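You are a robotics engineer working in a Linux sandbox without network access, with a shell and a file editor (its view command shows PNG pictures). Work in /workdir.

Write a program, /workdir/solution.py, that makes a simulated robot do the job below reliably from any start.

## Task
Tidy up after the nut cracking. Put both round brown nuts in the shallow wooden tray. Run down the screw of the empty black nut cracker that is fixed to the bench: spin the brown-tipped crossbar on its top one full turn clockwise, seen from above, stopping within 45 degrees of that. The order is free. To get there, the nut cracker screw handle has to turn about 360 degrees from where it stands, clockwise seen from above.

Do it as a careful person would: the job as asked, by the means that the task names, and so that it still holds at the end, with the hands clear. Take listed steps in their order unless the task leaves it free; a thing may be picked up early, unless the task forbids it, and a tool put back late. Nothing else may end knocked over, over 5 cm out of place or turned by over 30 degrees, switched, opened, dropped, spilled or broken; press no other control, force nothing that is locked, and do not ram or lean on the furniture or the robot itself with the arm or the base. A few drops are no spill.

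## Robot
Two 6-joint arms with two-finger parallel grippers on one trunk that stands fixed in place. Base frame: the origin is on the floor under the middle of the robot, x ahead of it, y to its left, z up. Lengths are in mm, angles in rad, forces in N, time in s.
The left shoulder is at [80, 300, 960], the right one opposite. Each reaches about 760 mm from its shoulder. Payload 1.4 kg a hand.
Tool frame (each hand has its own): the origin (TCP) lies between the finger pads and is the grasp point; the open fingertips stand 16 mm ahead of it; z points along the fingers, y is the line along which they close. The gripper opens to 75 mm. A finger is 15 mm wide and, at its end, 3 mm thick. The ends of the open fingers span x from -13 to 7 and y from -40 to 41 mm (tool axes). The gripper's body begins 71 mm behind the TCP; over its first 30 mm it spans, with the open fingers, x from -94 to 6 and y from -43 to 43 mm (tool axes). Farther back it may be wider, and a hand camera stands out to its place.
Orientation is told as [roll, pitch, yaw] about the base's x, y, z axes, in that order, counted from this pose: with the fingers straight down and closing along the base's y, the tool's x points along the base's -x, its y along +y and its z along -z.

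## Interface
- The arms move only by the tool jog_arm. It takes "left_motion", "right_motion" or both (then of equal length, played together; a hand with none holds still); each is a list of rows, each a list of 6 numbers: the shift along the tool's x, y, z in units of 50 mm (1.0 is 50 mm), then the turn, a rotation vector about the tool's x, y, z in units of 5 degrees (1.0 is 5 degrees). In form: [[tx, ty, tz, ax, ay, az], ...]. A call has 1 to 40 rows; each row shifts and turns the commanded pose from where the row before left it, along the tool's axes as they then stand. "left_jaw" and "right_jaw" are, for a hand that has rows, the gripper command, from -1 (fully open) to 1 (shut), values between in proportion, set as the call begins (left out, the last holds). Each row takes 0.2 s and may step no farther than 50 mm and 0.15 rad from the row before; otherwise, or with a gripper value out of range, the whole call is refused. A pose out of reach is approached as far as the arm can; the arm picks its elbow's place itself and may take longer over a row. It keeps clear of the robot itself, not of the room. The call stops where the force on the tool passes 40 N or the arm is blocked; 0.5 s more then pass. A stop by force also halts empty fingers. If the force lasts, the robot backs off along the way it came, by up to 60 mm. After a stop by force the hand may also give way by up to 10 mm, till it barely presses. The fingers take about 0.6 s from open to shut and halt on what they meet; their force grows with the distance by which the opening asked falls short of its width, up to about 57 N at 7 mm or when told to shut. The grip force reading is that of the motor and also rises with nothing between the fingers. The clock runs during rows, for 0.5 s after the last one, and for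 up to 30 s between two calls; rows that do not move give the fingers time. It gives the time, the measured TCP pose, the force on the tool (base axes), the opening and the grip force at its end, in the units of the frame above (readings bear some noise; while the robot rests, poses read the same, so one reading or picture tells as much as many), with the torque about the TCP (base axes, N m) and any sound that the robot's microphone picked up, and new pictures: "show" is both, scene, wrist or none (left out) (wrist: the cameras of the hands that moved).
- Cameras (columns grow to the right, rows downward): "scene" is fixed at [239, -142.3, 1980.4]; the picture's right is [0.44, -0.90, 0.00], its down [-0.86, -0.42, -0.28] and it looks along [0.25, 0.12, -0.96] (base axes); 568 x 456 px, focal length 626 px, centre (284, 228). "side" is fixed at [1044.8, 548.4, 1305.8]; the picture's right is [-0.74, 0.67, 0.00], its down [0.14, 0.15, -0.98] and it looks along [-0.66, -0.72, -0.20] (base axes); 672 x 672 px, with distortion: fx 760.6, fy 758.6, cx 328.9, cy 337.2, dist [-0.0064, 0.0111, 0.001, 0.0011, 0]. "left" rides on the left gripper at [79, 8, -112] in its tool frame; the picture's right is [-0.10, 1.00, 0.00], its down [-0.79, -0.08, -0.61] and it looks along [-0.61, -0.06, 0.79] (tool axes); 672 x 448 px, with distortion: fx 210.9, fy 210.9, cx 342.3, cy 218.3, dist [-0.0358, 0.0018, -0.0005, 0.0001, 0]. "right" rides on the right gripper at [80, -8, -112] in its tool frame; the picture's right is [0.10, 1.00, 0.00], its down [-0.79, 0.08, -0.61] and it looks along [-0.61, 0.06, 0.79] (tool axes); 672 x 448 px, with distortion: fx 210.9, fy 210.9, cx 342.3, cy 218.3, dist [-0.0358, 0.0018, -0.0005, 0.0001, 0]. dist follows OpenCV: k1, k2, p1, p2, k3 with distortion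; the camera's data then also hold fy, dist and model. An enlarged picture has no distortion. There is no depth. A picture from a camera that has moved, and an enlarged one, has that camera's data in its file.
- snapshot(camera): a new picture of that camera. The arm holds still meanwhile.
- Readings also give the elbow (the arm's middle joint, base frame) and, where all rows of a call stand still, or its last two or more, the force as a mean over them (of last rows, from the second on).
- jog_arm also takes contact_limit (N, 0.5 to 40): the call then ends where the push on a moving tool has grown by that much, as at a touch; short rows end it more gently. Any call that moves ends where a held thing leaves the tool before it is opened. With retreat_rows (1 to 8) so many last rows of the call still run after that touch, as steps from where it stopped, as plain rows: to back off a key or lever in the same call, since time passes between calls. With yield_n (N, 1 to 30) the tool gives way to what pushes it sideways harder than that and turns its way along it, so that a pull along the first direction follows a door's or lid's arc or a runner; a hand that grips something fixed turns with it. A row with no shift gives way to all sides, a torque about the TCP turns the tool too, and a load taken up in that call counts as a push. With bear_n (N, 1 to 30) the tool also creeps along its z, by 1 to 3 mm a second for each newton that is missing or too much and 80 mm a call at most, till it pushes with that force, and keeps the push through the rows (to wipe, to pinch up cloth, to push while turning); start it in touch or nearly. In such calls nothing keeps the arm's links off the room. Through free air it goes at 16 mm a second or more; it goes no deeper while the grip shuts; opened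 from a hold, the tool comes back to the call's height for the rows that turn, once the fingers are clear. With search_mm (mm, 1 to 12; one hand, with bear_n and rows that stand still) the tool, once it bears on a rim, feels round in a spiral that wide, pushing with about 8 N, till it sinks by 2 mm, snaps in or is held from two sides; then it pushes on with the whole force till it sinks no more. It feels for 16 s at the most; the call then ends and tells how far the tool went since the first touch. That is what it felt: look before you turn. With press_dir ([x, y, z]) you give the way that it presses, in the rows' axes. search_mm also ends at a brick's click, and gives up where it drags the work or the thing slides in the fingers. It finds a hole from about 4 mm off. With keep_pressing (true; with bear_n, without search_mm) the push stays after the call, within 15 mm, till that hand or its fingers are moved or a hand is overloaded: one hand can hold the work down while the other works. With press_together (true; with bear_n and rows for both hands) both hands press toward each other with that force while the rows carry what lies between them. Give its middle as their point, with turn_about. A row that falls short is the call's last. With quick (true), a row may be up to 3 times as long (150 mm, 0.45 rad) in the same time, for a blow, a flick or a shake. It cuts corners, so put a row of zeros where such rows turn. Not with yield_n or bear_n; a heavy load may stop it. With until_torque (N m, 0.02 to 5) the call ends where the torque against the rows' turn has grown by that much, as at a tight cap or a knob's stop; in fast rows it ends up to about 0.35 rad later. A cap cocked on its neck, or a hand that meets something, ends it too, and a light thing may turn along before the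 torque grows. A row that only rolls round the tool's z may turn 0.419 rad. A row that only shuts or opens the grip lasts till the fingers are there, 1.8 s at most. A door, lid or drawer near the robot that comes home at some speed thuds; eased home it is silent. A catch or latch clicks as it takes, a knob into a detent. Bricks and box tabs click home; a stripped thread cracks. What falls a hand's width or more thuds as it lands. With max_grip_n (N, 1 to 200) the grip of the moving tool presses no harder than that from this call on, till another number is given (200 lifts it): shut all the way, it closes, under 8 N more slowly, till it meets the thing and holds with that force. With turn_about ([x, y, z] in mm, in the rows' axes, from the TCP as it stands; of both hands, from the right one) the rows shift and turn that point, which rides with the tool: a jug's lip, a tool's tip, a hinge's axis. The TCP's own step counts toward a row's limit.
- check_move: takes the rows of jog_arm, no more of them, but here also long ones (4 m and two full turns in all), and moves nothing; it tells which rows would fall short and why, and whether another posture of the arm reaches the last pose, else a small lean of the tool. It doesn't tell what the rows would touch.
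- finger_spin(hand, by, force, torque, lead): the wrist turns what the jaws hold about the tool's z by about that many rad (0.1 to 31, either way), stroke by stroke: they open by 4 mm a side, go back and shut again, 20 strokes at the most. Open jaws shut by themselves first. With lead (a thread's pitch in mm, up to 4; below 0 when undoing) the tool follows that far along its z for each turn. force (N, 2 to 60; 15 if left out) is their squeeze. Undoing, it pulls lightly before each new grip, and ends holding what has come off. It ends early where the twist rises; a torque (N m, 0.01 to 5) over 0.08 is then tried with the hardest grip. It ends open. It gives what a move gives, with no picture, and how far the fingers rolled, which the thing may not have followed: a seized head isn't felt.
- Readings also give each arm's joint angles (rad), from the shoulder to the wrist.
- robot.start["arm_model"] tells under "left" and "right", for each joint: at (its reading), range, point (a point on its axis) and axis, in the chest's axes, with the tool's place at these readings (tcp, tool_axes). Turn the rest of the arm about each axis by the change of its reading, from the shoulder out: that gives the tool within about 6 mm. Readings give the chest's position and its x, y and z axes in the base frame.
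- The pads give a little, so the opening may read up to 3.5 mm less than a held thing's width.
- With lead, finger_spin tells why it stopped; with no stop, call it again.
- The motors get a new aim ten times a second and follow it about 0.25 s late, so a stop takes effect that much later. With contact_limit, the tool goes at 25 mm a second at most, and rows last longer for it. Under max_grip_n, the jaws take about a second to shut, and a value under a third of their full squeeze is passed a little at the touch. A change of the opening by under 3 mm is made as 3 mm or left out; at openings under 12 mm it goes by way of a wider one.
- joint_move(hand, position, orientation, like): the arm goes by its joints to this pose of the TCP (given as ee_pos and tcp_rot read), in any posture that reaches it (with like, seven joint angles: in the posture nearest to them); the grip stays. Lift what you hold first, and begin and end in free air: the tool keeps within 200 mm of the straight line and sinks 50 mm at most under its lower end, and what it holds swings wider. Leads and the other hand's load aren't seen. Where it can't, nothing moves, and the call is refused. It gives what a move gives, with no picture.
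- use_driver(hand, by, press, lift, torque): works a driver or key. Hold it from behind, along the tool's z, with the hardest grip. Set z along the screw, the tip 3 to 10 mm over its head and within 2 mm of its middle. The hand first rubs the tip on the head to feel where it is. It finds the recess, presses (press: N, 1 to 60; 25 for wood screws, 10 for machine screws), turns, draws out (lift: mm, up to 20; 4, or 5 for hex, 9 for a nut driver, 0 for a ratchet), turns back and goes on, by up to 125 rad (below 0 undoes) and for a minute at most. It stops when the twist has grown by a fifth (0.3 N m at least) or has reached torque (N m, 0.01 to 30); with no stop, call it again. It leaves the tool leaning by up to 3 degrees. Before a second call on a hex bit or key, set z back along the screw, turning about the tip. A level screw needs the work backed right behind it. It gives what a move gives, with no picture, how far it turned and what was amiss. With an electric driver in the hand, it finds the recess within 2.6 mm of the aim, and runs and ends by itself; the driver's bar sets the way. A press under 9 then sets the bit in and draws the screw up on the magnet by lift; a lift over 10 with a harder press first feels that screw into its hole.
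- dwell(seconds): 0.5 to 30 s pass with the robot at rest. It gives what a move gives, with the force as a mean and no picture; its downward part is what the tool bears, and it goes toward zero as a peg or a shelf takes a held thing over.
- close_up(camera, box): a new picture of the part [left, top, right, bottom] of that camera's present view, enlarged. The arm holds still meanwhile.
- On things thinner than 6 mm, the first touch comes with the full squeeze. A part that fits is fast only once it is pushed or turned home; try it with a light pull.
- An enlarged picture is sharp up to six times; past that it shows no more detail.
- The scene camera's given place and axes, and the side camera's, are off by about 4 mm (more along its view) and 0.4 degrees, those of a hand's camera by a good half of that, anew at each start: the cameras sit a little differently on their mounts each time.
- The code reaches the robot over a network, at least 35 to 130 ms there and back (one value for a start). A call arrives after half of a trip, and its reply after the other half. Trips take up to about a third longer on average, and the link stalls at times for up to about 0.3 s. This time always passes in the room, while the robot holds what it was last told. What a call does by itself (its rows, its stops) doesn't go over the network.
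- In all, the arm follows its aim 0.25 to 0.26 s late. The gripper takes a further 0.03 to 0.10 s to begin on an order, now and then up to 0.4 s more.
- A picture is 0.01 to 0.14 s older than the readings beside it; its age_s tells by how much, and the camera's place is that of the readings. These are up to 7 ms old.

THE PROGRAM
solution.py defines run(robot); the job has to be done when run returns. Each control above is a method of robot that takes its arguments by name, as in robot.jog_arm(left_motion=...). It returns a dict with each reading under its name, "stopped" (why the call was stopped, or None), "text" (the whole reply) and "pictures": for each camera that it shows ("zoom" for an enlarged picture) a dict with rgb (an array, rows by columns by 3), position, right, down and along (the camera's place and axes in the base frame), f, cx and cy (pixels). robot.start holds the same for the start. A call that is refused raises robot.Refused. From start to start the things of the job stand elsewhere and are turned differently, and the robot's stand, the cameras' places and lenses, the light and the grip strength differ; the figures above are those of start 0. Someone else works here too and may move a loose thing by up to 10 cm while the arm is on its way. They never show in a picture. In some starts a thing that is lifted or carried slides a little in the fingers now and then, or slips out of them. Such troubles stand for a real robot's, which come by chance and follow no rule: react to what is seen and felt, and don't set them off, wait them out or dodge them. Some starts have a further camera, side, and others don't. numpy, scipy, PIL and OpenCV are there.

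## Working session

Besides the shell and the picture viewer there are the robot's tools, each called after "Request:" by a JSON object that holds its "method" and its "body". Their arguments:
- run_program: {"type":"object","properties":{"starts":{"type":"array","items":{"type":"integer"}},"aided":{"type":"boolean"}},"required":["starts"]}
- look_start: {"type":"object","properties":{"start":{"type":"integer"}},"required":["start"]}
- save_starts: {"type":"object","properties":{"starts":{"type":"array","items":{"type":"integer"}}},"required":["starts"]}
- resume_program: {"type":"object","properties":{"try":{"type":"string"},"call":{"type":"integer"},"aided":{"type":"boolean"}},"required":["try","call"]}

Start 0 reads:
t: 0.0
left_ee_pos: [396.7, 300.5, 885.2]
left_tcp_rot: [0.012, 0.0, -0.01]
left_contact_force: [-0.8, -0.6, -1.0]
left_wrist_torque: [0.02, -0.02, -0.01]
left_gripper_width: 74.9
left_finger_force: 0.1
left_joint angles: [0.005, 0.466, 0.0, 1.628, 1.047, 1.583, -0.005]
left_elbow: [198.2, 299.0, 1195.9]
right_ee_pos: [396.6, -300.4, 884.2]
right_tcp_rot: [0.007, 0.002, 0.002]
right_contact_force: [-1.0, -1.1, 0.4]
right_wrist_torque: [0.0, 0.0, 0.0]
right_gripper_width: 74.9
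right_finger_force: 0.1
right_joint angles: [-0.003, 0.468, 0.0, 1.63, 1.045, 1.564, -0.005]
right_elbow: [198.8, -301.0, 1196.0]
chest position: [-0.1, 0.0, 959.8]
chest axes: [[1.0, 0.0, 0.0], [0.0, 1.0, 0.0], [0.0, 0.0, 1.0]]
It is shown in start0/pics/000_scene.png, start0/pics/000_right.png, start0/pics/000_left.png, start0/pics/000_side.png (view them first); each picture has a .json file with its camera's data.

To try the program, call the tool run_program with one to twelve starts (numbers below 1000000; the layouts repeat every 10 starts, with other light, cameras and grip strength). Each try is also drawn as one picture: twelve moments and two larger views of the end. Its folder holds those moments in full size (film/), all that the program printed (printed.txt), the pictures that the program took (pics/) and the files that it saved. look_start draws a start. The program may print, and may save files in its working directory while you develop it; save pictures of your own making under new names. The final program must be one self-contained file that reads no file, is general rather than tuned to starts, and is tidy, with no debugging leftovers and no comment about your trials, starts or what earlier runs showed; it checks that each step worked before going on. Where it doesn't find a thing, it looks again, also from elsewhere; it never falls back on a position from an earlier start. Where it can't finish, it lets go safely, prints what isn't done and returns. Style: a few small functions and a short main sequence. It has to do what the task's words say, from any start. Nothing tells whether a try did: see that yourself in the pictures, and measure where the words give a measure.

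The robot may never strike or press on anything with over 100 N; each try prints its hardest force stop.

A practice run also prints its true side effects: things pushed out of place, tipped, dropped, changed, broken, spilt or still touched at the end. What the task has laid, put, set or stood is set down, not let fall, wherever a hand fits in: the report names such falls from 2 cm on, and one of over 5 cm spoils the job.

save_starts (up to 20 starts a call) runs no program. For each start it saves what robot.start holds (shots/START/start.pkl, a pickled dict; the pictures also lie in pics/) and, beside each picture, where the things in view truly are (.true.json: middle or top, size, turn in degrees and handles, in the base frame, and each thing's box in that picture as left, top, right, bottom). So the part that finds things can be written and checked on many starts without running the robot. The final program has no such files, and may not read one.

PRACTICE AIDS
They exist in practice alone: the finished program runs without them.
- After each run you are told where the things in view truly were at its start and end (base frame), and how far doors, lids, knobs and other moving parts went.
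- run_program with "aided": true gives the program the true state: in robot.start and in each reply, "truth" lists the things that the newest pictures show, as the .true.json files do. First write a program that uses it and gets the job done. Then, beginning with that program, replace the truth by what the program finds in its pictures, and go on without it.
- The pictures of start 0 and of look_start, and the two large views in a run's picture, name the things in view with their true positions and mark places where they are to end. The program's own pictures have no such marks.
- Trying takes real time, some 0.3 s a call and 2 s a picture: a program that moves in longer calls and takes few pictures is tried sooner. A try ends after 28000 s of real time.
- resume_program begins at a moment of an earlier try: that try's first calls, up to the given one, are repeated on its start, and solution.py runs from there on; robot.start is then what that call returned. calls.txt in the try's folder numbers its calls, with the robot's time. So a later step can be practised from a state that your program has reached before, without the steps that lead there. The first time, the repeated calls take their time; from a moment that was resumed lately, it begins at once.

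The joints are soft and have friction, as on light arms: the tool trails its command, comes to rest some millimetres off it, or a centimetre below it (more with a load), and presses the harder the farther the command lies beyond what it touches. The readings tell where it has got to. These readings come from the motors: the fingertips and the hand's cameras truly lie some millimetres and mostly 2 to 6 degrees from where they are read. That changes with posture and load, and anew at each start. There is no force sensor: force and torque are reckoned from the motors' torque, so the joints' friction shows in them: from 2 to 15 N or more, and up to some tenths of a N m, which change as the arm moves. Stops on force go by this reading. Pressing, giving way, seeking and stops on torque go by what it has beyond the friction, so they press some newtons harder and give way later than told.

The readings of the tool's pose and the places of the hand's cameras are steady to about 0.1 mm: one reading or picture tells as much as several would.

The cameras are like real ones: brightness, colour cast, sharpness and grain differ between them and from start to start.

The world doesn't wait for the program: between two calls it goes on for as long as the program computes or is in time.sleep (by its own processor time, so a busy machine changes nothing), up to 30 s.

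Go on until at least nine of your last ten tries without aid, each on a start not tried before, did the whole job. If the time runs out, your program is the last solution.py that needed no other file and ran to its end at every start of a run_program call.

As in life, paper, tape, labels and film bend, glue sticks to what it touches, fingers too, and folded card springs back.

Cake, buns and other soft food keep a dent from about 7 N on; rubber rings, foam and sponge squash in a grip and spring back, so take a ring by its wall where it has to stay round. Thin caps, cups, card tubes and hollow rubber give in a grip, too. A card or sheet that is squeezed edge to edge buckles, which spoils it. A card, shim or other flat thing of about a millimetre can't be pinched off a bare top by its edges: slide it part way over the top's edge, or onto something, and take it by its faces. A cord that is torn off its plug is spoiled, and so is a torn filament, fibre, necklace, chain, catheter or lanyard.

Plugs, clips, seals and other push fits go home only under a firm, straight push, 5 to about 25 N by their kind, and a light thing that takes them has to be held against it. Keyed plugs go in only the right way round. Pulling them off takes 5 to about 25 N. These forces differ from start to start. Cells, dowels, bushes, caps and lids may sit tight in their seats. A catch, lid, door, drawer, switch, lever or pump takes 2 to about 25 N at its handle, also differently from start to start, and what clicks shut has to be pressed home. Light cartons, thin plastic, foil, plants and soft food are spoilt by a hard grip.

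```bash
cd /workdir; ls -laR . | head -50; for f in start0/pics/*.json; do echo $f; cat $f; echo; done; nproc; free -g; python3 -V
```

```text
.:
total 16
drwxr-xr-x  4 agent agent 4096 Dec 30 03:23 .
drwxr-xr-x 22 root  root  4096 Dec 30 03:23 ..
drwxr-xr-x  2 agent agent 4096 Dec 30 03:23 pics
drwxr-xr-x  3 agent agent 4096 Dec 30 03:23 start0

./pics:
total 8
drwxr-xr-x 2 agent agent 4096 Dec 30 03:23 .
drwxr-xr-x 4 agent agent 4096 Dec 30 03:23 ..

./start0:
total 12
drwxr-xr-x 3 agent agent 4096 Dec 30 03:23 .
drwxr-xr-x 4 agent agent 4096 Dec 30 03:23 ..
drwxr-xr-x 2 agent agent 4096 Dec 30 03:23 pics

./start0/pics:
total 1872
drwxr-xr-x 2 agent agent   4096 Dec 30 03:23 .
drwxr-xr-x 3 agent agent   4096 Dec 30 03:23 ..
-rw-r--r-- 1 agent agent    273 Jan  1  1970 000_left.json
-rw-r--r-- 1 agent agent 367928 Jan  1  1970 000_left.png
-rw-r--r-- 1 agent agent    275 Jan  1  1970 000_right.json
-rw-r--r-- 1 agent agent 362626 Jan  1  1970 000_right.png
-rw-r--r-- 1 agent agent    196 Jan  1  1970 000_scene.json
-rw-r--r-- 1 agent agent 437981 Jan  1  1970 000_scene.png
-rw-r--r-- 1 agent agent    273 Jan  1  1970 000_side.json
-rw-r--r-- 1 agent agent 717716 Jan  1  1970 000_side.png
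start0/pics/000_left.json
{"position": [315.5, 307.1, 995.4], "right": [0.1092, 0.994, 0.0111], "down": [0.786, -0.0931, 0.6111], "along": [0.6085, -0.0579, -0.7915], "f": 210.9, "cx": 342.3, "cy": 218.3, "fy": 210.9, "dist": [-0.0358, 0.0018, -0.0005, 0.0001, 0], "model": "radial", "age_s": 0.036}
start0/pics/000_right.json
{"position": [317.1, -309.0, 996.8], "right": [-0.0976, 0.9953, 0.0056], "down": [0.7883, 0.0739, 0.6108], "along": [0.6074, 0.0641, -0.7918], "f": 210.9, "cx": 342.3, "cy": 218.3, "fy": 210.9, "dist": [-0.0358, 0.0018, -0.0005, 0.0001, 0], "model": "radial", "age_s": 0.022}
start0/pics/000_scene.json
{"position": [239.0, -142.3, 1980.4], "right": [0.4398, -0.8981, 0.0], "down": [-0.8629, -0.4225, -0.2773], "along": [0.2491, 0.122, -0.9608], "f": 626.4, "cx": 284.0, "cy": 228.0, "age_s": 0.033}
start0/pics/000_side.json
{"position": [1044.8, 548.4, 1305.8], "right": [-0.7379, 0.6749, 0.0], "down": [0.1384, 0.1513, -0.9788], "along": [-0.6605, -0.7223, -0.205], "f": 760.6, "cx": 328.9, "cy": 337.2, "fy": 758.6, "dist": [-0.0064, 0.0111, 0.001, 0.0011, 0], "model": "radial", "age_s": 0.042}
2
               total        used        free      shared  buff/cache   available
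Mem:               3           0           3           0           0           3
Swap:              0           0           0
Python 3.13.15
```

View /workdir/start0/pics/000_scene.png

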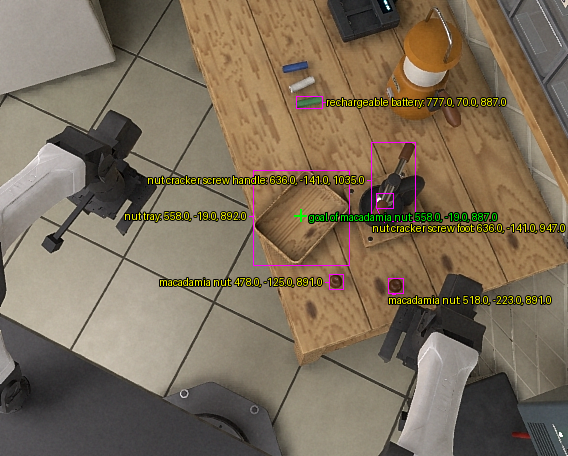

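View /workdir/start0/pics/000_right.png

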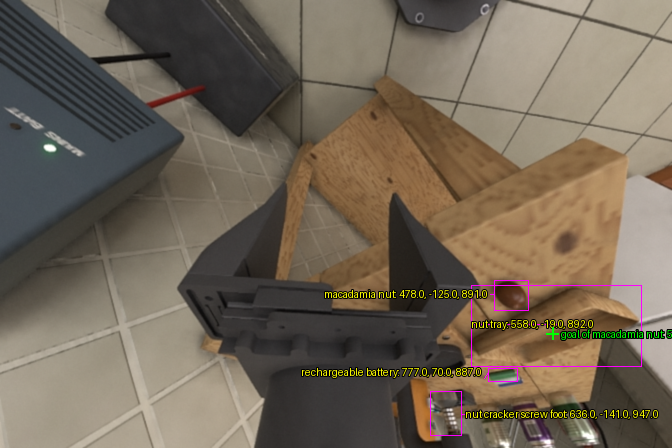

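View /workdir/start0/pics/000_left.png

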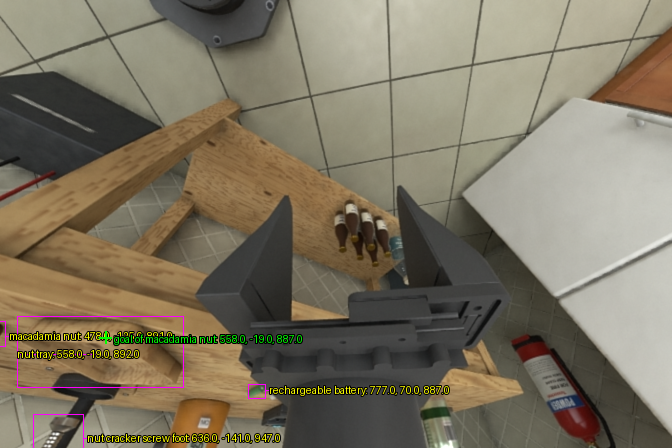

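View /workdir/start0/pics/000_side.png

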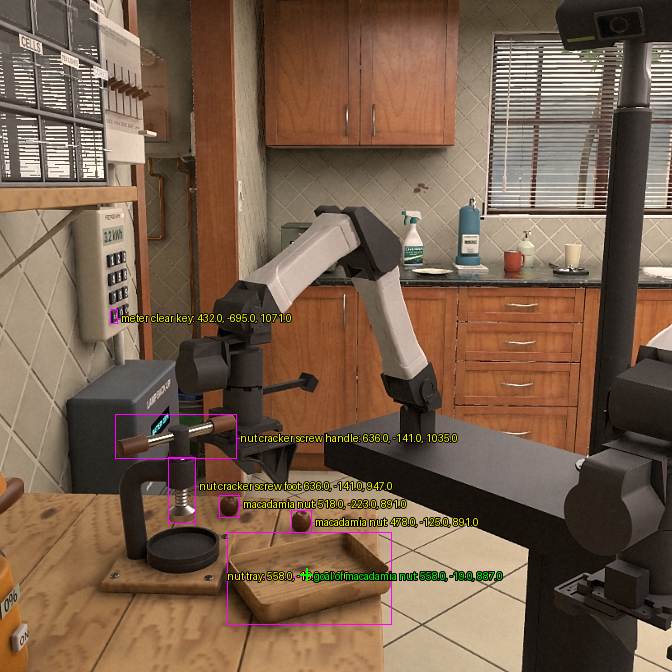

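Request:
{"method": "save_starts", "body": {"starts": [0,1,2,3,4,5,6,7,8,9,10,11,12,13,14,15,16,17,18,19]}}

```text
shots/0: start.pkl, pics/000_scene.true.json, pics/000_right.true.json, pics/000_left.true.json, pics/000_side.true.json
shots/1: start.pkl, pics/000_scene.true.json, pics/000_right.true.json, pics/000_left.true.json, pics/000_side.true.json
shots/2: start.pkl, pics/000_scene.true.json, pics/000_right.true.json, pics/000_left.true.json, pics/000_side.true.json
shots/3: start.pkl, pics/000_scene.true.json, pics/000_right.true.json, pics/000_left.true.json, pics/000_side.true.json
shots/4: start.pkl, pics/000_scene.true.json, pics/000_right.true.json, pics/000_left.true.json, pics/000_side.true.json
shots/5: start.pkl, pics/000_scene.true.json, pics/000_right.true.json, pics/000_left.true.json, pics/000_side.true.json
shots/6: start.pkl, pics/000_scene.true.json, pics/000_right.true.json, pics/000_left.true.json, pics/000_side.true.json
shots/7: start.pkl, pics/000_scene.true.json, pics/000_right.true.json, pics/000_left.true.json, pics/000_side.true.json
shots/8: start.pkl, pics/000_scene.true.json, pics/000_right.true.json, pics/000_left.true.json, pics/000_side.true.json
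shots/9: start.pkl, pics/000_scene.true.json, pics/000_right.true.json, pics/000_left.true.json, pics/000_side.true.json
shots/10: start.pkl, pics/000_scene.true.json, pics/000_right.true.json, pics/000_left.true.json, pics/000_side.true.json
shots/11: start.pkl, pics/000_scene.true.json, pics/000_right.true.json, pics/000_left.true.json, pics/000_side.true.json
shots/12: start.pkl, pics/000_scene.true.json, pics/000_right.true.json, pics/000_left.true.json, pics/000_side.true.json
shots/13: start.pkl, pics/000_scene.true.json, pics/000_right.true.json, pics/000_left.true.json, pics/000_side.true.json
shots/14: start.pkl, pics/000_scene.true.json, pics/000_right.true.json, pics/000_left.true.json, pics/000_side.true.json
shots/15: start.pkl, pics/000_scene.true.json, pics/000_right.true.json, pics/000_left.true.json, pics/000_side.true.json
shots/16: start.pkl, pics/000_scene.true.json, pics/000_right.true.json, pics/000_left.true.json, pics/000_side.true.json
shots/17: start.pkl, pics/000_scene.true.json, pics/000_right.true.json, pics/000_left.true.json, pics/000_side.true.json
shots/18: start.pkl, pics/000_scene.true.json, pics/000_right.true.json, pics/000_left.true.json, pics/000_side.true.json
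shots/19: start.pkl, pics/000_scene.true.json, pics/000_right.true.json, pics/000_left.true.json, pics/000_side.true.json
```

```bash
cd /workdir; ls shots/0 shots/0/pics; cat shots/0/pics/000_scene.true.json; echo; python3 -c "
import pickle,pprint
d=pickle.load(open('shots/0/start.pkl','rb'))
for k,v in d.items():
    if k=='pictures':
        for c,p in v.items(): print(c,{a:(b.shape if hasattr(b,'shape') else b) for a,b in p.items()})
    else: print(k, repr(v))
"
```

```text
shots/0:
pics
start.pkl

shots/0/pics:
000_left.json
000_left.png
000_left.true.json
000_right.json
000_right.png
000_right.true.json
000_scene.json
000_scene.png
000_scene.true.json
000_side.json
000_side.png
000_side.true.json
{"time_s": 0.0, "things": [{"name": "macadamia nut", "centre": [518.0, -223.0, 891.0], "size": [26.0, 26.0, 24.0], "yaw": -173.0, "tilt": 7, "foot_top_z": [877.0, 906.0], "box": [388, 278, 403, 293]}, {"name": "nut tray", "centre": [558.0, -19.0, 892.0], "size": [150.0, 110.0, 25.0], "yaw": 164.0, "tilt": 0, "foot_top_z": [880.0, 905.0], "box": [253, 170, 349, 265]}, {"name": "macadamia nut", "centre": [478.0, -125.0, 891.0], "size": [26.0, 26.0, 24.0], "yaw": -121.0, "tilt": 7, "foot_top_z": [877.0, 906.0], "box": [329, 274, 343, 289]}, {"name": "nut cracker screw handle", "centre": [636.0, -141.0, 1035.0], "handles": [[636.0, -141.0, 1037.0]], "moves": "turns", "axis": [0.0, 0.0, -1.0], "pivot": [636.0, -141.0, 1030.0], "now": 45.0, "shut_open": [0.0, 900.0], "box": [371, 142, 415, 221]}, {"name": "nut cracker screw foot", "centre": [636.0, -141.0, 947.0], "moves": "slides", "axis": [0.0, 0.0, -1.0], "now": 1.0, "shut_open": [-1.0, 21.0], "box": [376, 193, 393, 208]}, {"name": "meter clear key", "centre": [432.0, -695.0, 1071.0], "handles": [[429.0, -692.0, 1071.0]],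 "moves": "slides", "axis": [0.71, -0.71, 0.0], "now": -0.0, "shut_open": [0.0, 3.0]}, {"name": "rechargeable battery", "centre": [777.0, 70.0, 887.0], "size": [13.0, 50.0, 13.0], "yaw": -140.0, "tilt": 0, "foot_top_z": [880.0, 893.0], "box": [296, 96, 322, 108]}]}
stopped None
text 't: 0.0\nleft_ee_pos: [396.7, 300.5, 885.2]\nleft_tcp_rot: [0.012, 0.0, -0.01]\nleft_contact_force: [-0.8, -0.6, -1.0]\nleft_wrist_torque: [0.02, -0.02, -0.01]\nleft_gripper_width: 74.9\nleft_finger_force: 0.1\nleft_joint angles: [0.005, 0.466, 0.0, 1.628, 1.047, 1.583, -0.005]\nleft_elbow: [198.2, 299.0, 1195.9]\nright_ee_pos: [396.6, -300.4, 884.2]\nright_tcp_rot: [0.007, 0.002, 0.002]\nright_contact_force: [-1.0, -1.1, 0.4]\nright_wrist_torque: [0.0, 0.0, 0.0]\nright_gripper_width: 74.9\nright_finger_force: 0.1\nright_joint angles: [-0.003, 0.468, 0.0, 1.63, 1.045, 1.564, -0.005]\nright_elbow: [198.8, -301.0, 1196.0]\nchest position: [-0.1, 0.0, 959.8]\nchest axes: [[1.0, 0.0, 0.0], [0.0, 1.0, 0.0], [0.0, 0.0, 1.0]]'
t 0.0
left_ee_pos [396.7, 300.5, 885.2]
left_tcp_rot [0.012, 0.0, -0.01]
left_contact_force [-0.8, -0.6, -1.0]
left_wrist_torque [0.02, -0.02, -0.01]
left_gripper_width 74.9
left_finger_force 0.1
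left_joint angles [0.005, 0.466, 0.0, 1.628, 1.047, 1.583, -0.005]
left_elbow [198.2, 299.0, 1195.9]
right_ee_pos [396.6, -300.4, 884.2]
right_tcp_rot [0.007, 0.002, 0.002]
right_contact_force [-1.0, -1.1, 0.4]
right_wrist_torque [0.0, 0.0, 0.0]
right_gripper_width 74.9
right_finger_force 0.1
right_joint angles [-0.003, 0.468, 0.0, 1.63, 1.045, 1.564, -0.005]
right_elbow [198.8, -301.0, 1196.0]
chest position [-0.1, 0.0, 959.8]
chest axes [[1.0, 0.0, 0.0], [0.0, 1.0, 0.0], [0.0, 0.0, 1.0]]
scene {'position': (3,), 'right': (3,), 'down': (3,), 'along': (3,), 'f': 626.4, 'cx': 284.0, 'cy': 228.0, 'age_s': 0.033, 'rgb': (456, 568, 3)}
right {'position': (3,), 'right': (3,), 'down': (3,), 'along': (3,), 'f': 210.9, 'cx': 342.3, 'cy': 218.3, 'fy': 210.9, 'dist': (5,), 'model': 'radial', 'age_s': 0.022, 'rgb': (448, 672, 3)}
left {'position': (3,), 'right': (3,), 'down': (3,), 'along': (3,), 'f': 210.9, 'cx': 342.3, 'cy': 218.3, 'fy': 210.9, 'dist': (5,), 'model': 'radial', 'age_s': 0.036, 'rgb': (448, 672, 3)}
side {'position': (3,), 'right': (3,), 'down': (3,), 'along': (3,), 'f': 760.6, 'cx': 328.9, 'cy': 337.2, 'fy': 758.6, 'dist': (5,), 'model': 'radial', 'age_s': 0.042, 'rgb': (672, 672, 3)}
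arm_model {'left': {'at': [0.00506, 0.46513, 0.0, 1.62874, 1.0472, 1.58319, -0.00524], 'range': [[-2.58309, 3.01942], [-1.53589, 2.05949], [0.0, 0.0], [0.03491, 3.05433], [-1.53589, 1.53589], [0.03491, 3.10669], [-2.05949, 2.05949]], 'point': [[60.0, 300.0, -40.9], [80.0, 299.9, 0.0], [80.0, 299.9, 0.0], [198.4, 299.3, 235.9], [440.6, 298.1, 165.5], [480.2, 297.9, 91.5], [440.7, 298.5, 56.2]], 'axis': [[0.0, 0.0, -1.0], [0.0051, 1.0, 0.0], [0.0, 0.0, 0.0], [0.0051, 1.0, 0.0], [0.0051, 1.0, 0.0], [1.0, -0.0051, 0.0004], [-0.0004, -0.0124, 0.9999]], 'slides': [False, False, False, False, False, False, False], 'tcp': [396.7, 300.6, -74.8], 'tool_axes': [[-0.9999, 0.0104, -0.0003], [0.0104, 0.9999, 0.0124], [0.0004, 0.0124, -0.9999]]}, 'right': {'at': [-0.00401, 0.46757, 0.0, 1.62961, 1.04615, 1.56399, -0.00559], 'range': [[-2.58309, 3.01942], [-1.53589, 2.05949], [0.0, 0.0], [0.03491, 3.05433], [-1.53589, 1.53589], [0.03491, 3.10669], [-2.05949, 2.05949]], 'point': [[60.0, -300.0, -40.9], [80.0, -300.1, 0.0], [80.0, -300.1, 0.0], [199.0, -300.5, 235.7], [441.0, -301.5, 164.5], [480.3, -301.7, 90.4], [440.8, -301.3, 55.2]], 'axis': [[0.0, 0.0, 1.0], [0.004, 1.0, 0.0], [0.0, 0.0, 0.0], [0.004, 1.0, 0.0], [0.004, 1.0, 0.0], [-1.0, 0.004, 0.0016], [-0.0016, 0.0069, -1.0]], 'slides': [False, False, False, False, False, False, False], 'tcp': [396.6, -300.4, -75.8], 'tool_axes': [[-1.0, -0.0017, 0.0016], [-0.0017, 1.0, 0.0069], [-0.0016, 0.0069, -1.0]]}}
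```

```bash
cd /workdir; cat > tools_truth.py <<'E'
import json,pickle,glob,sys
for s in range(20):
    d=pickle.load(open(f'shots/{s}/start.pkl','rb'))
    th={}
    print('---',s,list(d['pictures']),d['left_ee_pos'],d['right_ee_pos'],d['chest position'], 'scene',d['pictures']['scene']['position'],d['pictures']['scene']['f'],d['pictures']['scene']['rgb'].shape, d['pictures']['scene']['along'])
    for t in json.load(open(f'shots/{s}/pics/000_scene.true.json'))['things']:
        print('   ',t['name'],t['centre'],t.get('size'),t.get('yaw'),t.get('now'),t.get('foot_top_z'),t.get('box'))
E
python3 tools_truth.py
python3 -c "
from PIL import Image
for k in range(2):
    W=Image.new('RGB',(568*3,456*2))
    for i in range(6):
        s=k*6+i
        W.paste(Image.open(f'shots/{s}/pics/000_scene.png').resize((568,456)),(i%3*568,i//3*456))
    W.save(f'pics/m{k}.png')
"
```

```text
--- 0 ['scene', 'right', 'left', 'side'] [396.7, 300.5, 885.2] [396.6, -300.4, 884.2] [-0.1, 0.0, 959.8] scene [ 239.  -142.3 1980.4] 626.4 (456, 568, 3) [ 0.2491  0.122  -0.9608]
    macadamia nut [518.0, -223.0, 891.0] [26.0, 26.0, 24.0] -173.0 None [877.0, 906.0] [388, 278, 403, 293]
    nut tray [558.0, -19.0, 892.0] [150.0, 110.0, 25.0] 164.0 None [880.0, 905.0] [253, 170, 349, 265]
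    macadamia nut [478.0, -125.0, 891.0] [26.0, 26.0, 24.0] -121.0 None [877.0, 906.0] [329, 274, 343, 289]
    nut cracker screw handle [636.0, -141.0, 1035.0] None None 45.0 None [371, 142, 415, 221]
    nut cracker screw foot [636.0, -141.0, 947.0] None None 1.0 None [376, 193, 393, 208]
    meter clear key [432.0, -695.0, 1071.0] None None -0.0 None None
    rechargeable battery [777.0, 70.0, 887.0] [13.0, 50.0, 13.0] -140.0 None [880.0, 893.0] [296, 96, 322, 108]
--- 1 ['scene', 'right', 'left', 'side'] [397.9, 300.8, 885.1] [397.4, -302.9, 884.3] [-0.3, -0.1, 960.0] scene [ 566.2  315.7 1961.5] 626.4 (456, 568, 3) [-0.0119 -0.3107 -0.9504]
    macadamia nut [631.0, -9.0, 891.0] [26.0, 26.0, 24.0] 95.0 None [877.0, 906.0] [233, 233, 247, 247]
    nut tray [683.0, 137.0, 892.0] [150.0, 110.0, 25.0] -2.0 None [880.0, 905.0] [165, 289, 256, 356]
    macadamia nut [585.0, -105.0, 891.0] [26.0, 26.0, 24.0] 159.0 None [877.0, 906.0] [257, 182, 271, 196]
    nut cracker screw handle [700.0, 0.0, 1035.0] None None 45.0 None [154, 186, 225, 256]
    rechargeable battery [650.0, 404.0, 887.0] [13.0, 50.0, 13.0] -95.0 None [880.0, 893.0] None
    rechargeable battery [650.0, 444.0, 887.0] [13.0, 50.0, 13.0] -82.0 None [880.0, 893.0] None
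    rechargeable battery [650.0, 484.0, 887.0] [13.0, 50.0, 13.0] -96.0 None [880.0, 893.0] None
    empty drink can [570.0, 660.0, 937.0] [66.0, 66.0, 115.0] 166.0 None [880.0, 995.0] None
    wind-up lantern switch [794.0, 200.0, 920.0] None None -0.0 None [139, 354, 145, 368]
    nut cracker screw foot [700.0, 0.0, 947.0] None None 1.0 None [189, 232, 207, 247]
    battery charger [820.0, 400.0, 895.0] [100.0, 120.0, 30.0] -90.0 None [880.0, 910.0] None
    empty drink can [670.0, 650.0, 937.0] [66.0, 66.0, 115.0] -112.0 None [880.0, 995.0] None
--- 2 ['scene', 'right', 'left', 'side'] [392.9, 297.6, 891.0] [305.0, -300.1, 884.0] [-0.1, -0.0, 959.9] scene [ 109.8  -62.6 1957.6] 550.5 (456, 568, 3) [ 0.3704  0.0602 -0.9269]
    macadamia nut [448.0, -114.0, 891.0] [26.0, 26.0, 24.0] -96.0 None [877.0, 906.0] [336, 276, 348, 288]
    nut tray [588.0, 35.0, 892.0] [150.0, 110.0, 25.0] 59.0 None [880.0, 905.0] [238, 171, 322, 248]
    macadamia nut [421.0, -203.0, 891.0] [26.0, 26.0, 24.0] 123.0 None [877.0, 906.0] [379, 295, 392, 308]
    nut cracker screw handle [601.0, -177.0, 1035.0] None None 45.0 None [384, 152, 400, 222]
    nut cracker screw foot [601.0, -177.0, 947.0] None None 1.0 None [377, 201, 385, 214]
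    rechargeable battery [751.0, 45.0, 887.0] [13.0, 50.0, 13.0] -140.0 None [880.0, 893.0] [277, 136, 299, 151]
    inverter power switch [293.0, -732.0, 784.0] None None 24.0 None None
    rechargeable battery [780.0, 73.0, 887.0] [13.0, 50.0, 13.0] -127.0 None [880.0, 893.0] [267, 122, 287, 140]
--- 3 ['scene', 'right', 'left', 'side'] [237.1, 462.3, 1034.6] [397.3, -299.2, 883.0] [0.1, -0.2, 960.1] scene [ 478.5 -568.4 1820.8] 626.4 (456, 568, 3) [-0.1334  0.7886 -0.6003]
    macadamia nut [369.0, 291.0, 891.0] [26.0, 26.0, 24.0] 141.0 None [877.0, 906.0] [295, 336, 308, 349]
    nut tray [475.0, 503.0, 892.0] [150.0, 110.0, 25.0] -66.0 None [880.0, 905.0] [329, 251, 395, 307]
    macadamia nut [437.0, 255.0, 891.0] [26.0, 26.0, 24.0] -136.0 None [877.0, 906.0] [327, 353, 340, 368]
    nut cracker screw handle [500.0, 350.0, 1035.0] None None 45.0 None [344, 258, 405, 294]
    inverter mute button [676.0, -315.0, 785.0] None None -0.0 None None
    inverter power switch [675.0, -260.0, 784.0] None None 24.0 None None
    nut cracker screw foot [500.0, 350.0, 947.0] None None 1.0 None [363, 288, 379, 317]
    rechargeable battery [450.0, 671.0, 887.0] [13.0, 50.0, 13.0] -95.0 None [880.0, 893.0] [346, 231, 366, 239]
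    rechargeable battery [450.0, 711.0, 887.0] [13.0, 50.0, 13.0] -82.0 None [880.0, 893.0] [347, 222, 367, 228]
    wind-up lantern switch [594.0, 550.0, 920.0] None None -0.0 None [415, 257, 419, 267]
    rechargeable battery [450.0, 751.0, 887.0] [13.0, 50.0, 13.0] -96.0 None [880.0, 893.0] [348, 212, 368, 220]
    meter enter key [746.0, -254.0, 1071.0] None None -0.0 None None
    meter zero key [746.0, -220.0, 1071.0] None None -0.0 None None
    meter clear key [746.0, -186.0, 1071.0] None None -0.0 None None
    meter nine key [746.0, -254.0, 1104.0] None None -0.0 None None
    wind-up lantern crank [650.0, 464.0, 990.0] None None -0.0 None [439, 251, 458, 278]
--- 4 ['scene', 'right', 'left', 'side'] [397.6, 300.1, 885.7] [306.6, -300.1, 884.4] [-0.1, -0.1, 960.0] scene [ 208.9 -185.8 1990.7] 626.4 (456, 568, 3) [ 0.2254  0.147  -0.9631]
    macadamia nut [469.0, -20.0, 891.0] [26.0, 26.0, 24.0] 133.0 None [877.0, 906.0] [280, 223, 294, 237]
    nut tray [651.0, 0.0, 892.0] [150.0, 110.0, 25.0] -15.0 None [880.0, 905.0] [284, 103, 377, 191]
    macadamia nut [475.0, -186.0, 891.0] [26.0, 26.0, 24.0] -94.0 None [877.0, 906.0] [359, 270, 373, 284]
    nut cracker screw handle [566.0, -141.0, 1035.0] None None 45.0 None [356, 161, 410, 236]
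    nut cracker screw foot [566.0, -141.0, 947.0] None None 1.0 None [366, 209, 384, 223]
    inverter power switch [258.0, -696.0, 784.0] None None 24.0 None None
    meter clear key [361.0, -695.0, 1071.0] None None -0.0 None None
--- 5 ['scene', 'right', 'left', 'side'] [398.8, 299.3, 886.2] [307.1, -299.1, 884.7] [0.2, 0.0, 960.1] scene [ 614.7  111.6 1994.7] 626.4 (456, 568, 3) [-0.1253 -0.2388 -0.963 ]
    macadamia nut [563.0, -144.0, 891.0] [26.0, 26.0, 24.0] -13.0 None [877.0, 906.0] [234, 251, 248, 265]
    nut tray [684.0, -42.0, 892.0] [150.0, 110.0, 25.0] -50.0 None [880.0, 905.0] [153, 296, 255, 386]
    macadamia nut [502.0, -74.0, 891.0] [26.0, 26.0, 24.0] -5.0 None [877.0, 906.0] [282, 269, 296, 283]
    nut cracker screw handle [636.0, -212.0, 1035.0] None None 45.0 None [131, 197, 216, 246]
    nut cracker screw foot [636.0, -212.0, 947.0] None None 1.0 None [175, 230, 192, 245]
--- 6 ['scene', 'right', 'left', 'side'] [396.9, 300.5, 884.7] [397.0, -300.5, 884.2] [-0.0, -0.0, 960.1] scene [ 404.8  -90.9 2019.6] 626.4 (456, 568, 3) [ 0.122   0.1094 -0.9865]
    macadamia nut [606.0, 2.0, 891.0] [26.0, 26.0, 24.0] 38.0 None [877.0, 906.0] [311, 205, 324, 218]
    nut tray [597.0, 256.0, 892.0] [150.0, 110.0, 25.0] -59.0 None [880.0, 905.0] [166, 89, 256, 160]
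    macadamia nut [572.0, -150.0, 891.0] [26.0, 26.0, 24.0] -2.0 None [877.0, 906.0] [361, 275, 376, 288]
    nut cracker screw handle [700.0, -100.0, 1035.0] None None 45.0 None [400, 150, 419, 238]
    rechargeable battery [650.0, 394.0, 887.0] [13.0, 50.0, 13.0] -95.0 None [880.0, 893.0] [167, 48, 191, 70]
    rechargeable battery [650.0, 434.0, 887.0] [13.0, 50.0, 13.0] -82.0 None [880.0, 893.0] [153, 33, 174, 58]
    rechargeable battery [650.0, 474.0, 887.0] [13.0, 50.0, 13.0] -96.0 None [880.0, 893.0] [136, 22, 161, 44]
    empty drink can [570.0, 560.0, 937.0] [66.0, 66.0, 115.0] 166.0 None [880.0, 995.0] [52, 0, 103, 49]
    nut cracker screw foot [700.0, -100.0, 947.0] None None 1.0 None [390, 199, 405, 214]
    empty drink can [670.0, 550.0, 937.0] [66.0, 66.0, 115.0] -112.0 None [880.0, 995.0] [107, 0, 143, 16]
    battery charger [820.0, 300.0, 895.0] [100.0, 120.0, 30.0] -90.0 None [880.0, 910.0] [235, 0, 315, 66]
    wind-up lantern switch [794.0, 100.0, 920.0] None None -0.0 None [341, 92, 351, 103]
--- 7 ['scene', 'right', 'left', 'side'] [398.1, 302.4, 885.4] [397.7, -300.4, 883.9] [-0.1, -0.0, 960.0] scene [ 329.7  363.2 1955.1] 626.4 (456, 568, 3) [ 0.2802 -0.4374 -0.8545]
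    macadamia nut [624.0, -13.0, 891.0] [26.0, 26.0, 24.0] 138.0 None [877.0, 906.0] [245, 302, 259, 316]
    nut tray [683.0, 129.0, 892.0] [150.0, 110.0, 25.0] -108.0 None [880.0, 905.0] [128, 307, 229, 403]
    macadamia nut [650.0, -117.0, 891.0] [26.0, 26.0, 24.0] -137.0 None [877.0, 906.0] [264, 254, 277, 267]
    nut cracker screw handle [707.0, -71.0, 1035.0] None None 45.0 None [192, 202, 264, 248]
    inverter power switch [399.0, -625.0, 784.0] None None 24.0 None None
    inverter mute button [362.0, -666.0, 785.0] None None -0.0 None None
    meter clear key [502.0, -624.0, 1071.0] None None -0.0 None [465, 59, 479, 70]
    nut cracker screw foot [707.0, -71.0, 947.0] None None 1.0 None [223, 245, 239, 259]
    meter zero key [478.0, -648.0, 1071.0] None None -0.0 None [481, 56, 495, 67]
    meter seven key [502.0, -624.0, 1104.0] None None -0.0 None [469, 46, 484, 57]
    meter eight key [478.0, -648.0, 1104.0] None None -0.0 None [485, 43, 500, 55]
    meter enter key [454.0, -672.0, 1071.0] None None -0.0 None [497, 54, 511, 65]
    meter four key [502.0, -624.0, 1137.0] None None -0.0 None [474, 32, 489, 44]
    meter nine key [454.0, -672.0, 1104.0] None None -0.0 None [502, 41, 517, 52]
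    meter five key [478.0, -648.0, 1137.0] None None -0.0 None [490, 30, 505, 42]
    meter one key [502.0, -624.0, 1170.0] None None -0.0 None [478, 18, 494, 30]
--- 8 ['scene', 'right', 'left', 'side'] [398.0, 303.0, 885.9] [398.1, -297.3, 884.4] [0.1, 0.1, 960.0] scene [ 498.1  114.5 1994.7] 626.4 (456, 568, 3) [-0.0488 -0.1748 -0.9834]
    macadamia nut [473.0, -174.0, 891.0] [26.0, 26.0, 24.0] -33.0 None [877.0, 906.0] [250, 175, 263, 189]
    nut tray [631.0, 54.0, 892.0] [150.0, 110.0, 25.0] -58.0 None [880.0, 905.0] [151, 279, 254, 381]
    macadamia nut [487.0, -36.0, 891.0] [26.0, 26.0, 24.0] 116.0 None [877.0, 906.0] [262, 250, 276, 264]
    nut cracker screw handle [601.0, -106.0, 1035.0] None None 45.0 None [138, 204, 229, 239]
    nut cracker screw foot [601.0, -106.0, 947.0] None None 1.0 None [186, 226, 202, 240]
    rechargeable battery [756.0, 120.0, 887.0] [13.0, 50.0, 13.0] -140.0 None [880.0, 893.0] [128, 375, 156, 398]
    meter clear key [396.0, -659.0, 1071.0] None None -0.0 None None
    rechargeable battery [784.0, 148.0, 887.0] [13.0, 50.0, 13.0] -127.0 None [880.0, 893.0] [115, 398, 145, 417]
    meter seven key [396.0, -659.0, 1104.0] None None -0.0 None None
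    meter zero key [372.0, -683.0, 1071.0] None None -0.0 None None
    rechargeable battery [812.0, 176.0, 887.0] [13.0, 50.0, 13.0] -141.0 None [880.0, 893.0] [103, 417, 131, 441]
    wind-up lantern crank [788.0, -132.0, 990.0] None None -0.0 None [57, 214, 89, 266]
    meter four key [396.0, -659.0, 1137.0] None None -0.0 None None
    meter eight key [372.0, -683.0, 1104.0] None None -0.0 None None
--- 9 ['scene', 'right', 'left', 'side'] [397.2, 301.8, 885.3] [306.3, -298.3, 884.4] [-0.0, 0.1, 959.8] scene [ 196.7 -252.9 1961.7] 626.4 (456, 568, 3) [ 0.2668  0.2212 -0.938 ]
    macadamia nut [499.0, -102.0, 891.0] [26.0, 26.0, 24.0] 28.0 None [877.0, 906.0] [318, 258, 332, 272]
    nut tray [554.0, 14.0, 892.0] [150.0, 110.0, 25.0] -86.0 None [880.0, 905.0] [247, 160, 343, 248]
    macadamia nut [461.0, -137.0, 891.0] [26.0, 26.0, 24.0] 156.0 None [877.0, 906.0] [320, 286, 335, 301]
    nut cracker screw handle [566.0, -141.0, 1035.0] None None 45.0 None [346, 187, 408, 258]
    nut cracker screw foot [566.0, -141.0, 947.0] None None 1.0 None [364, 241, 379, 250]
    inverter power switch [258.0, -696.0, 784.0] None None 24.0 None None
--- 10 ['scene', 'right', 'left', 'side'] [397.1, 300.3, 884.9] [396.6, -297.7, 884.0] [0.1, -0.0, 960.1] scene [ 462.7   40.5 2003.8] 626.4 (456, 568, 3) [ 0.0104 -0.1626 -0.9866]
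    macadamia nut [518.0, -223.0, 891.0] [26.0, 26.0, 24.0] -173.0 None [877.0, 906.0] [253, 183, 266, 196]
    nut tray [558.0, -19.0, 892.0] [150.0, 110.0, 25.0] 164.0 None [880.0, 905.0] [180, 257, 277, 341]
    macadamia nut [478.0, -125.0, 891.0] [26.0, 26.0, 24.0] -121.0 None [877.0, 906.0] [271, 237, 284, 250]
    nut cracker screw handle [636.0, -141.0, 1035.0] None None 45.0 None [133, 205, 223, 223]
    nut cracker screw foot [636.0, -141.0, 947.0] None None 1.0 None [181, 218, 196, 233]
    meter clear key [432.0, -695.0, 1071.0] None None -0.0 None None
    rechargeable battery [777.0, 70.0, 887.0] [13.0, 50.0, 13.0] -140.0 None [880.0, 893.0] [90, 328, 113, 355]
--- 11 ['scene', 'right', 'left', 'side'] [398.0, 300.9, 885.3] [397.4, -302.8, 884.4] [-0.0, 0.1, 959.9] scene [ 530.6  107.1 2014.3] 626.4 (456, 568, 3) [ 0.009  -0.1062 -0.9943]
    macadamia nut [631.0, -9.0, 891.0] [26.0, 26.0, 24.0] 95.0 None [877.0, 906.0] [232, 222, 246, 236]
    nut tray [683.0, 137.0, 892.0] [150.0, 110.0, 25.0] -2.0 None [880.0, 905.0] [157, 273, 248, 344]
    macadamia nut [585.0, -105.0, 891.0] [26.0, 26.0, 24.0] 159.0 None [877.0, 906.0] [262, 172, 275, 186]
    nut cracker screw handle [700.0, 0.0, 1035.0] None None 45.0 None [151, 189, 226, 254]
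    rechargeable battery [650.0, 404.0, 887.0] [13.0, 50.0, 13.0] -95.0 None [880.0, 893.0] None
    rechargeable battery [650.0, 444.0, 887.0] [13.0, 50.0, 13.0] -82.0 None [880.0, 893.0] None
    rechargeable battery [650.0, 484.0, 887.0] [13.0, 50.0, 13.0] -96.0 None [880.0, 893.0] None
    empty drink can [570.0, 660.0, 937.0] [66.0, 66.0, 115.0] 166.0 None [880.0, 995.0] None
    wind-up lantern switch [794.0, 200.0, 920.0] None None -0.0 None [131, 334, 137, 346]
    nut cracker screw foot [700.0, 0.0, 947.0] None None 1.0 None [193, 223, 206, 237]
    battery charger [820.0, 400.0, 895.0] [100.0, 120.0, 30.0] -90.0 None [880.0, 910.0] [74, 420, 149, 456]
    empty drink can [670.0, 650.0, 937.0] [66.0, 66.0, 115.0] -112.0 None [880.0, 995.0] None
--- 12 ['scene', 'right', 'left', 'side'] [392.6, 300.5, 891.1] [305.0, -299.9, 884.5] [0.2, 0.1, 960.0] scene [ 448.4   31.3 2009.9] 626.4 (456, 568, 3) [-0.0019 -0.1143 -0.9934]
    macadamia nut [448.0, -114.0, 891.0] [26.0, 26.0, 24.0] -96.0 None [877.0, 906.0] [278, 211, 292, 225]
    nut tray [588.0, 35.0, 892.0] [150.0, 110.0, 25.0] 59.0 None [880.0, 905.0] [161, 252, 254, 354]
    macadamia nut [421.0, -203.0, 891.0] [26.0, 26.0, 24.0] 123.0 None [877.0, 906.0] [293, 162, 306, 176]
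    nut cracker screw handle [601.0, -177.0, 1035.0] None None 45.0 None [142, 161, 232, 178]
    nut cracker screw foot [601.0, -177.0, 947.0] None None 1.0 None [189, 174, 205, 188]
    rechargeable battery [751.0, 45.0, 887.0] [13.0, 50.0, 13.0] -140.0 None [880.0, 893.0] [104, 297, 128, 322]
    inverter power switch [293.0, -732.0, 784.0] None None 24.0 None None
    rechargeable battery [780.0, 73.0, 887.0] [13.0, 50.0, 13.0] -127.0 None [880.0, 893.0] [86, 314, 113, 337]
--- 13 ['scene', 'right', 'left', 'side'] [237.2, 462.1, 1034.7] [397.2, -299.0, 882.9] [0.1, -0.2, 960.1] scene [ 108.4 -126.3 2063.2] 516.5 (456, 568, 3) [ 0.2855  0.2802 -0.9165]
    macadamia nut [369.0, 291.0, 891.0] [26.0, 26.0, 24.0] 141.0 None [877.0, 906.0] [226, 236, 236, 246]
    nut tray [475.0, 503.0, 892.0] [150.0, 110.0, 25.0] -66.0 None [880.0, 905.0] [170, 134, 238, 187]
    macadamia nut [437.0, 255.0, 891.0] [26.0, 26.0, 24.0] -136.0 None [877.0, 906.0] [256, 227, 267, 237]
    nut cracker screw handle [500.0, 350.0, 1035.0] None None 45.0 None [245, 134, 255, 191]
    inverter mute button [676.0, -315.0, 785.0] None None -0.0 None [488, 330, 501, 340]
    inverter power switch [675.0, -260.0, 784.0] None None 24.0 None [471, 316, 480, 324]
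    nut cracker screw foot [500.0, 350.0, 947.0] None None 1.0 None [254, 178, 258, 187]
    rechargeable battery [450.0, 671.0, 887.0] [13.0, 50.0, 13.0] -95.0 None [880.0, 893.0] [147, 122, 165, 137]
    rechargeable battery [450.0, 711.0, 887.0] [13.0, 50.0, 13.0] -82.0 None [880.0, 893.0] [147, 113, 155, 124]
    wind-up lantern switch [594.0, 550.0, 920.0] None None -0.0 None [222, 113, 229, 121]
    rechargeable battery [450.0, 751.0, 887.0] [13.0, 50.0, 13.0] -96.0 None [880.0, 893.0] None
    meter enter key [746.0, -254.0, 1071.0] None None -0.0 None [535, 254, 551, 266]
    meter zero key [746.0, -220.0, 1071.0] None None -0.0 None [522, 243, 536, 255]
    meter clear key [746.0, -186.0, 1071.0] None None -0.0 None [508, 232, 522, 244]
    meter nine key [746.0, -254.0, 1104.0] None None -0.0 None [543, 248, 559, 260]
    wind-up lantern crank [650.0, 464.0, 990.0] None None -0.0 None [250, 96, 277, 117]
--- 14 ['scene', 'right', 'left', 'side'] [398.3, 300.1, 885.5] [306.8, -300.1, 884.5] [-0.0, 0.0, 960.0] scene [  79.2 -120.3 1958.1] 626.4 (456, 568, 3) [ 0.3851  0.1307 -0.9136]
    macadamia nut [469.0, -20.0, 891.0] [26.0, 26.0, 24.0] 133.0 None [877.0, 906.0] [297, 259, 311, 274]
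    nut tray [651.0, 0.0, 892.0] [150.0, 110.0, 25.0] -15.0 None [880.0, 905.0] [280, 137, 366, 223]
    macadamia nut [475.0, -186.0, 891.0] [26.0, 26.0, 24.0] -94.0 None [877.0, 906.0] [386, 285, 400, 299]
    nut cracker screw handle [566.0, -141.0, 1035.0] None None 45.0 None [379, 167, 411, 245]
    nut cracker screw foot [566.0, -141.0, 947.0] None None 1.0 None [378, 222, 396, 235]
    meter clear key [361.0, -695.0, 1071.0] None None -0.0 None None
--- 15 ['scene', 'right', 'left', 'side'] [398.7, 299.4, 885.5] [307.3, -298.0, 884.9] [0.0, 0.2, 960.0] scene [ 241.6   77.5 2003.8] 522.5 (456, 568, 3) [ 0.2909 -0.18   -0.9397]
    macadamia nut [563.0, -144.0, 891.0] [26.0, 26.0, 24.0] -13.0 None [877.0, 906.0] [284, 229, 295, 240]
    nut tray [684.0, -42.0, 892.0] [150.0, 110.0, 25.0] -50.0 None [880.0, 905.0] [190, 178, 256, 250]
    macadamia nut [502.0, -74.0, 891.0] [26.0, 26.0, 24.0] -5.0 None [877.0, 906.0] [272, 266, 283, 278]
    nut cracker screw handle [636.0, -212.0, 1035.0] None None 45.0 None [278, 138, 322, 195]
    nut cracker screw foot [636.0, -212.0, 947.0] None None 1.0 None [292, 181, 305, 191]
--- 16 ['scene', 'right', 'left', 'side'] [397.1, 303.0, 884.9] [397.0, -302.3, 884.4] [-0.2, 0.1, 960.0] scene [ 809.6  104.4 1978.8] 626.4 (456, 568, 3) [-0.3003 -0.0761 -0.9508]
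    macadamia nut [606.0, 2.0, 891.0] [26.0, 26.0, 24.0] 38.0 None [877.0, 906.0] [250, 292, 264, 306]
    nut tray [597.0, 256.0, 892.0] [150.0, 110.0, 25.0] -59.0 None [880.0, 905.0] [350, 288, 451, 372]
    macadamia nut [572.0, -150.0, 891.0] [26.0, 26.0, 24.0] -2.0 None [877.0, 906.0] [174, 253, 188, 267]
    nut cracker screw handle [700.0, -100.0, 1035.0] None None 45.0 None [146, 281, 198, 366]
    rechargeable battery [650.0, 394.0, 887.0] [13.0, 50.0, 13.0] -95.0 None [880.0, 893.0] [465, 365, 480, 396]
    rechargeable battery [650.0, 434.0, 887.0] [13.0, 50.0, 13.0] -82.0 None [880.0, 893.0] [491, 371, 500, 402]
    rechargeable battery [650.0, 474.0, 887.0] [13.0, 50.0, 13.0] -96.0 None [880.0, 893.0] [512, 377, 527, 408]
    empty drink can [570.0, 560.0, 937.0] [66.0, 66.0, 115.0] 166.0 None [880.0, 995.0] [557, 340, 568, 374]
    nut cracker screw foot [700.0, -100.0, 947.0] None None 1.0 None [184, 325, 191, 340]
    empty drink can [670.0, 550.0, 937.0] [66.0, 66.0, 115.0] -112.0 None [880.0, 995.0] [544, 394, 568, 436]
    battery charger [820.0, 300.0, 895.0] [100.0, 120.0, 30.0] -90.0 None [880.0, 910.0] [370, 424, 437, 456]
    wind-up lantern switch [794.0, 100.0, 920.0] None None -0.0 None [278, 418, 290, 424]
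--- 17 ['scene', 'right', 'left', 'side'] [398.2, 300.9, 884.9] [397.5, -303.3, 884.0] [-0.1, -0.0, 959.9] scene [ 450.9 -299.9 1964.8] 626.4 (456, 568, 3) [ 0.1445  0.3403 -0.9291]
    macadamia nut [624.0, -13.0, 891.0] [26.0, 26.0, 24.0] 138.0 None [877.0, 906.0] [298, 267, 312, 281]
    nut tray [683.0, 129.0, 892.0] [150.0, 110.0, 25.0] -108.0 None [880.0, 905.0] [271, 155, 337, 236]
    macadamia nut [650.0, -117.0, 891.0] [26.0, 26.0, 24.0] -137.0 None [877.0, 906.0] [337, 313, 352, 328]
    nut cracker screw handle [707.0, -71.0, 1035.0] None None 45.0 None [330, 236, 415, 280]
    inverter power switch [399.0, -625.0, 784.0] None None 24.0 None None
    inverter mute button [362.0, -666.0, 785.0] None None -0.0 None None
    meter clear key [502.0, -624.0, 1071.0] None None -0.0 None None
    nut cracker screw foot [707.0, -71.0, 947.0] None None 1.0 None [356, 270, 374, 285]
    meter zero key [478.0, -648.0, 1071.0] None None -0.0 None None
    meter seven key [502.0, -624.0, 1104.0] None None -0.0 None None
    meter eight key [478.0, -648.0, 1104.0] None None -0.0 None None
    meter enter key [454.0, -672.0, 1071.0] None None -0.0 None None
    meter four key [502.0, -624.0, 1137.0] None None -0.0 None None
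    meter nine key [454.0, -672.0, 1104.0] None None -0.0 None None
    meter five key [478.0, -648.0, 1137.0] None None -0.0 None None
    meter one key [502.0, -624.0, 1170.0] None None -0.0 None None
--- 18 ['scene', 'right', 'left', 'side'] [398.4, 299.8, 885.8] [398.0, -297.0, 884.3] [0.1, 0.1, 960.0] scene [ 183.8  -41.6 1968. ] 601.1 (456, 568, 3) [ 0.3124  0.0566 -0.9483]
    macadamia nut [473.0, -174.0, 891.0] [26.0, 26.0, 24.0] -33.0 None [877.0, 906.0] [374, 267, 388, 281]
    nut tray [631.0, 54.0, 892.0] [150.0, 110.0, 25.0] -58.0 None [880.0, 905.0] [229, 136, 320, 212]
    macadamia nut [487.0, -36.0, 891.0] [26.0, 26.0, 24.0] 116.0 None [877.0, 906.0] [302, 246, 315, 260]
    nut cracker screw handle [601.0, -106.0, 1035.0] None None 45.0 None [353, 133, 375, 213]
    nut cracker screw foot [601.0, -106.0, 947.0] None None 1.0 None [350, 187, 366, 200]
    inverter power switch [293.0, -661.0, 784.0] None None 24.0 None None
    rechargeable battery [756.0, 120.0, 887.0] [13.0, 50.0, 13.0] -140.0 None [880.0, 893.0] [242, 105, 267, 122]
    meter clear key [396.0, -659.0, 1071.0] None None -0.0 None None
    rechargeable battery [784.0, 148.0, 887.0] [13.0, 50.0, 13.0] -127.0 None [880.0, 893.0] [232, 89, 254, 109]
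    meter seven key [396.0, -659.0, 1104.0] None None -0.0 None None
    meter zero key [372.0, -683.0, 1071.0] None None -0.0 None None
    rechargeable battery [812.0, 176.0, 887.0] [13.0, 50.0, 13.0] -141.0 None [880.0, 893.0] [220, 76, 245, 93]
    wind-up lantern crank [788.0, -132.0, 990.0] None None -0.0 None [370, 76, 409, 109]
    inverter mute button [255.0, -701.0, 785.0] None None -0.0 None None
    meter four key [396.0, -659.0, 1137.0] None None -0.0 None None
    meter eight key [372.0, -683.0, 1104.0] None None -0.0 None None
--- 19 ['scene', 'right', 'left', 'side'] [396.7, 300.8, 884.9] [306.0, -300.2, 884.6] [0.1, 0.1, 960.2] scene [ 138.7  129.7 1965.1] 584.3 (456, 568, 3) [ 0.3661 -0.2036 -0.908 ]
    macadamia nut [499.0, -102.0, 891.0] [26.0, 26.0, 24.0] 28.0 None [877.0, 906.0] [293, 253, 305, 266]
    nut tray [554.0, 14.0, 892.0] [150.0, 110.0, 25.0] -86.0 None [880.0, 905.0] [187, 222, 279, 304]
    macadamia nut [461.0, -137.0, 891.0] [26.0, 26.0, 24.0] 156.0 None [877.0, 906.0] [318, 260, 330, 274]
    nut cracker screw handle [566.0, -141.0, 1035.0] None None 45.0 None [279, 157, 325, 223]
    nut cracker screw foot [566.0, -141.0, 947.0] None None 1.0 None [293, 208, 308, 220]
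    meter clear key [361.0, -695.0, 1071.0] None None -0.0 None None
```

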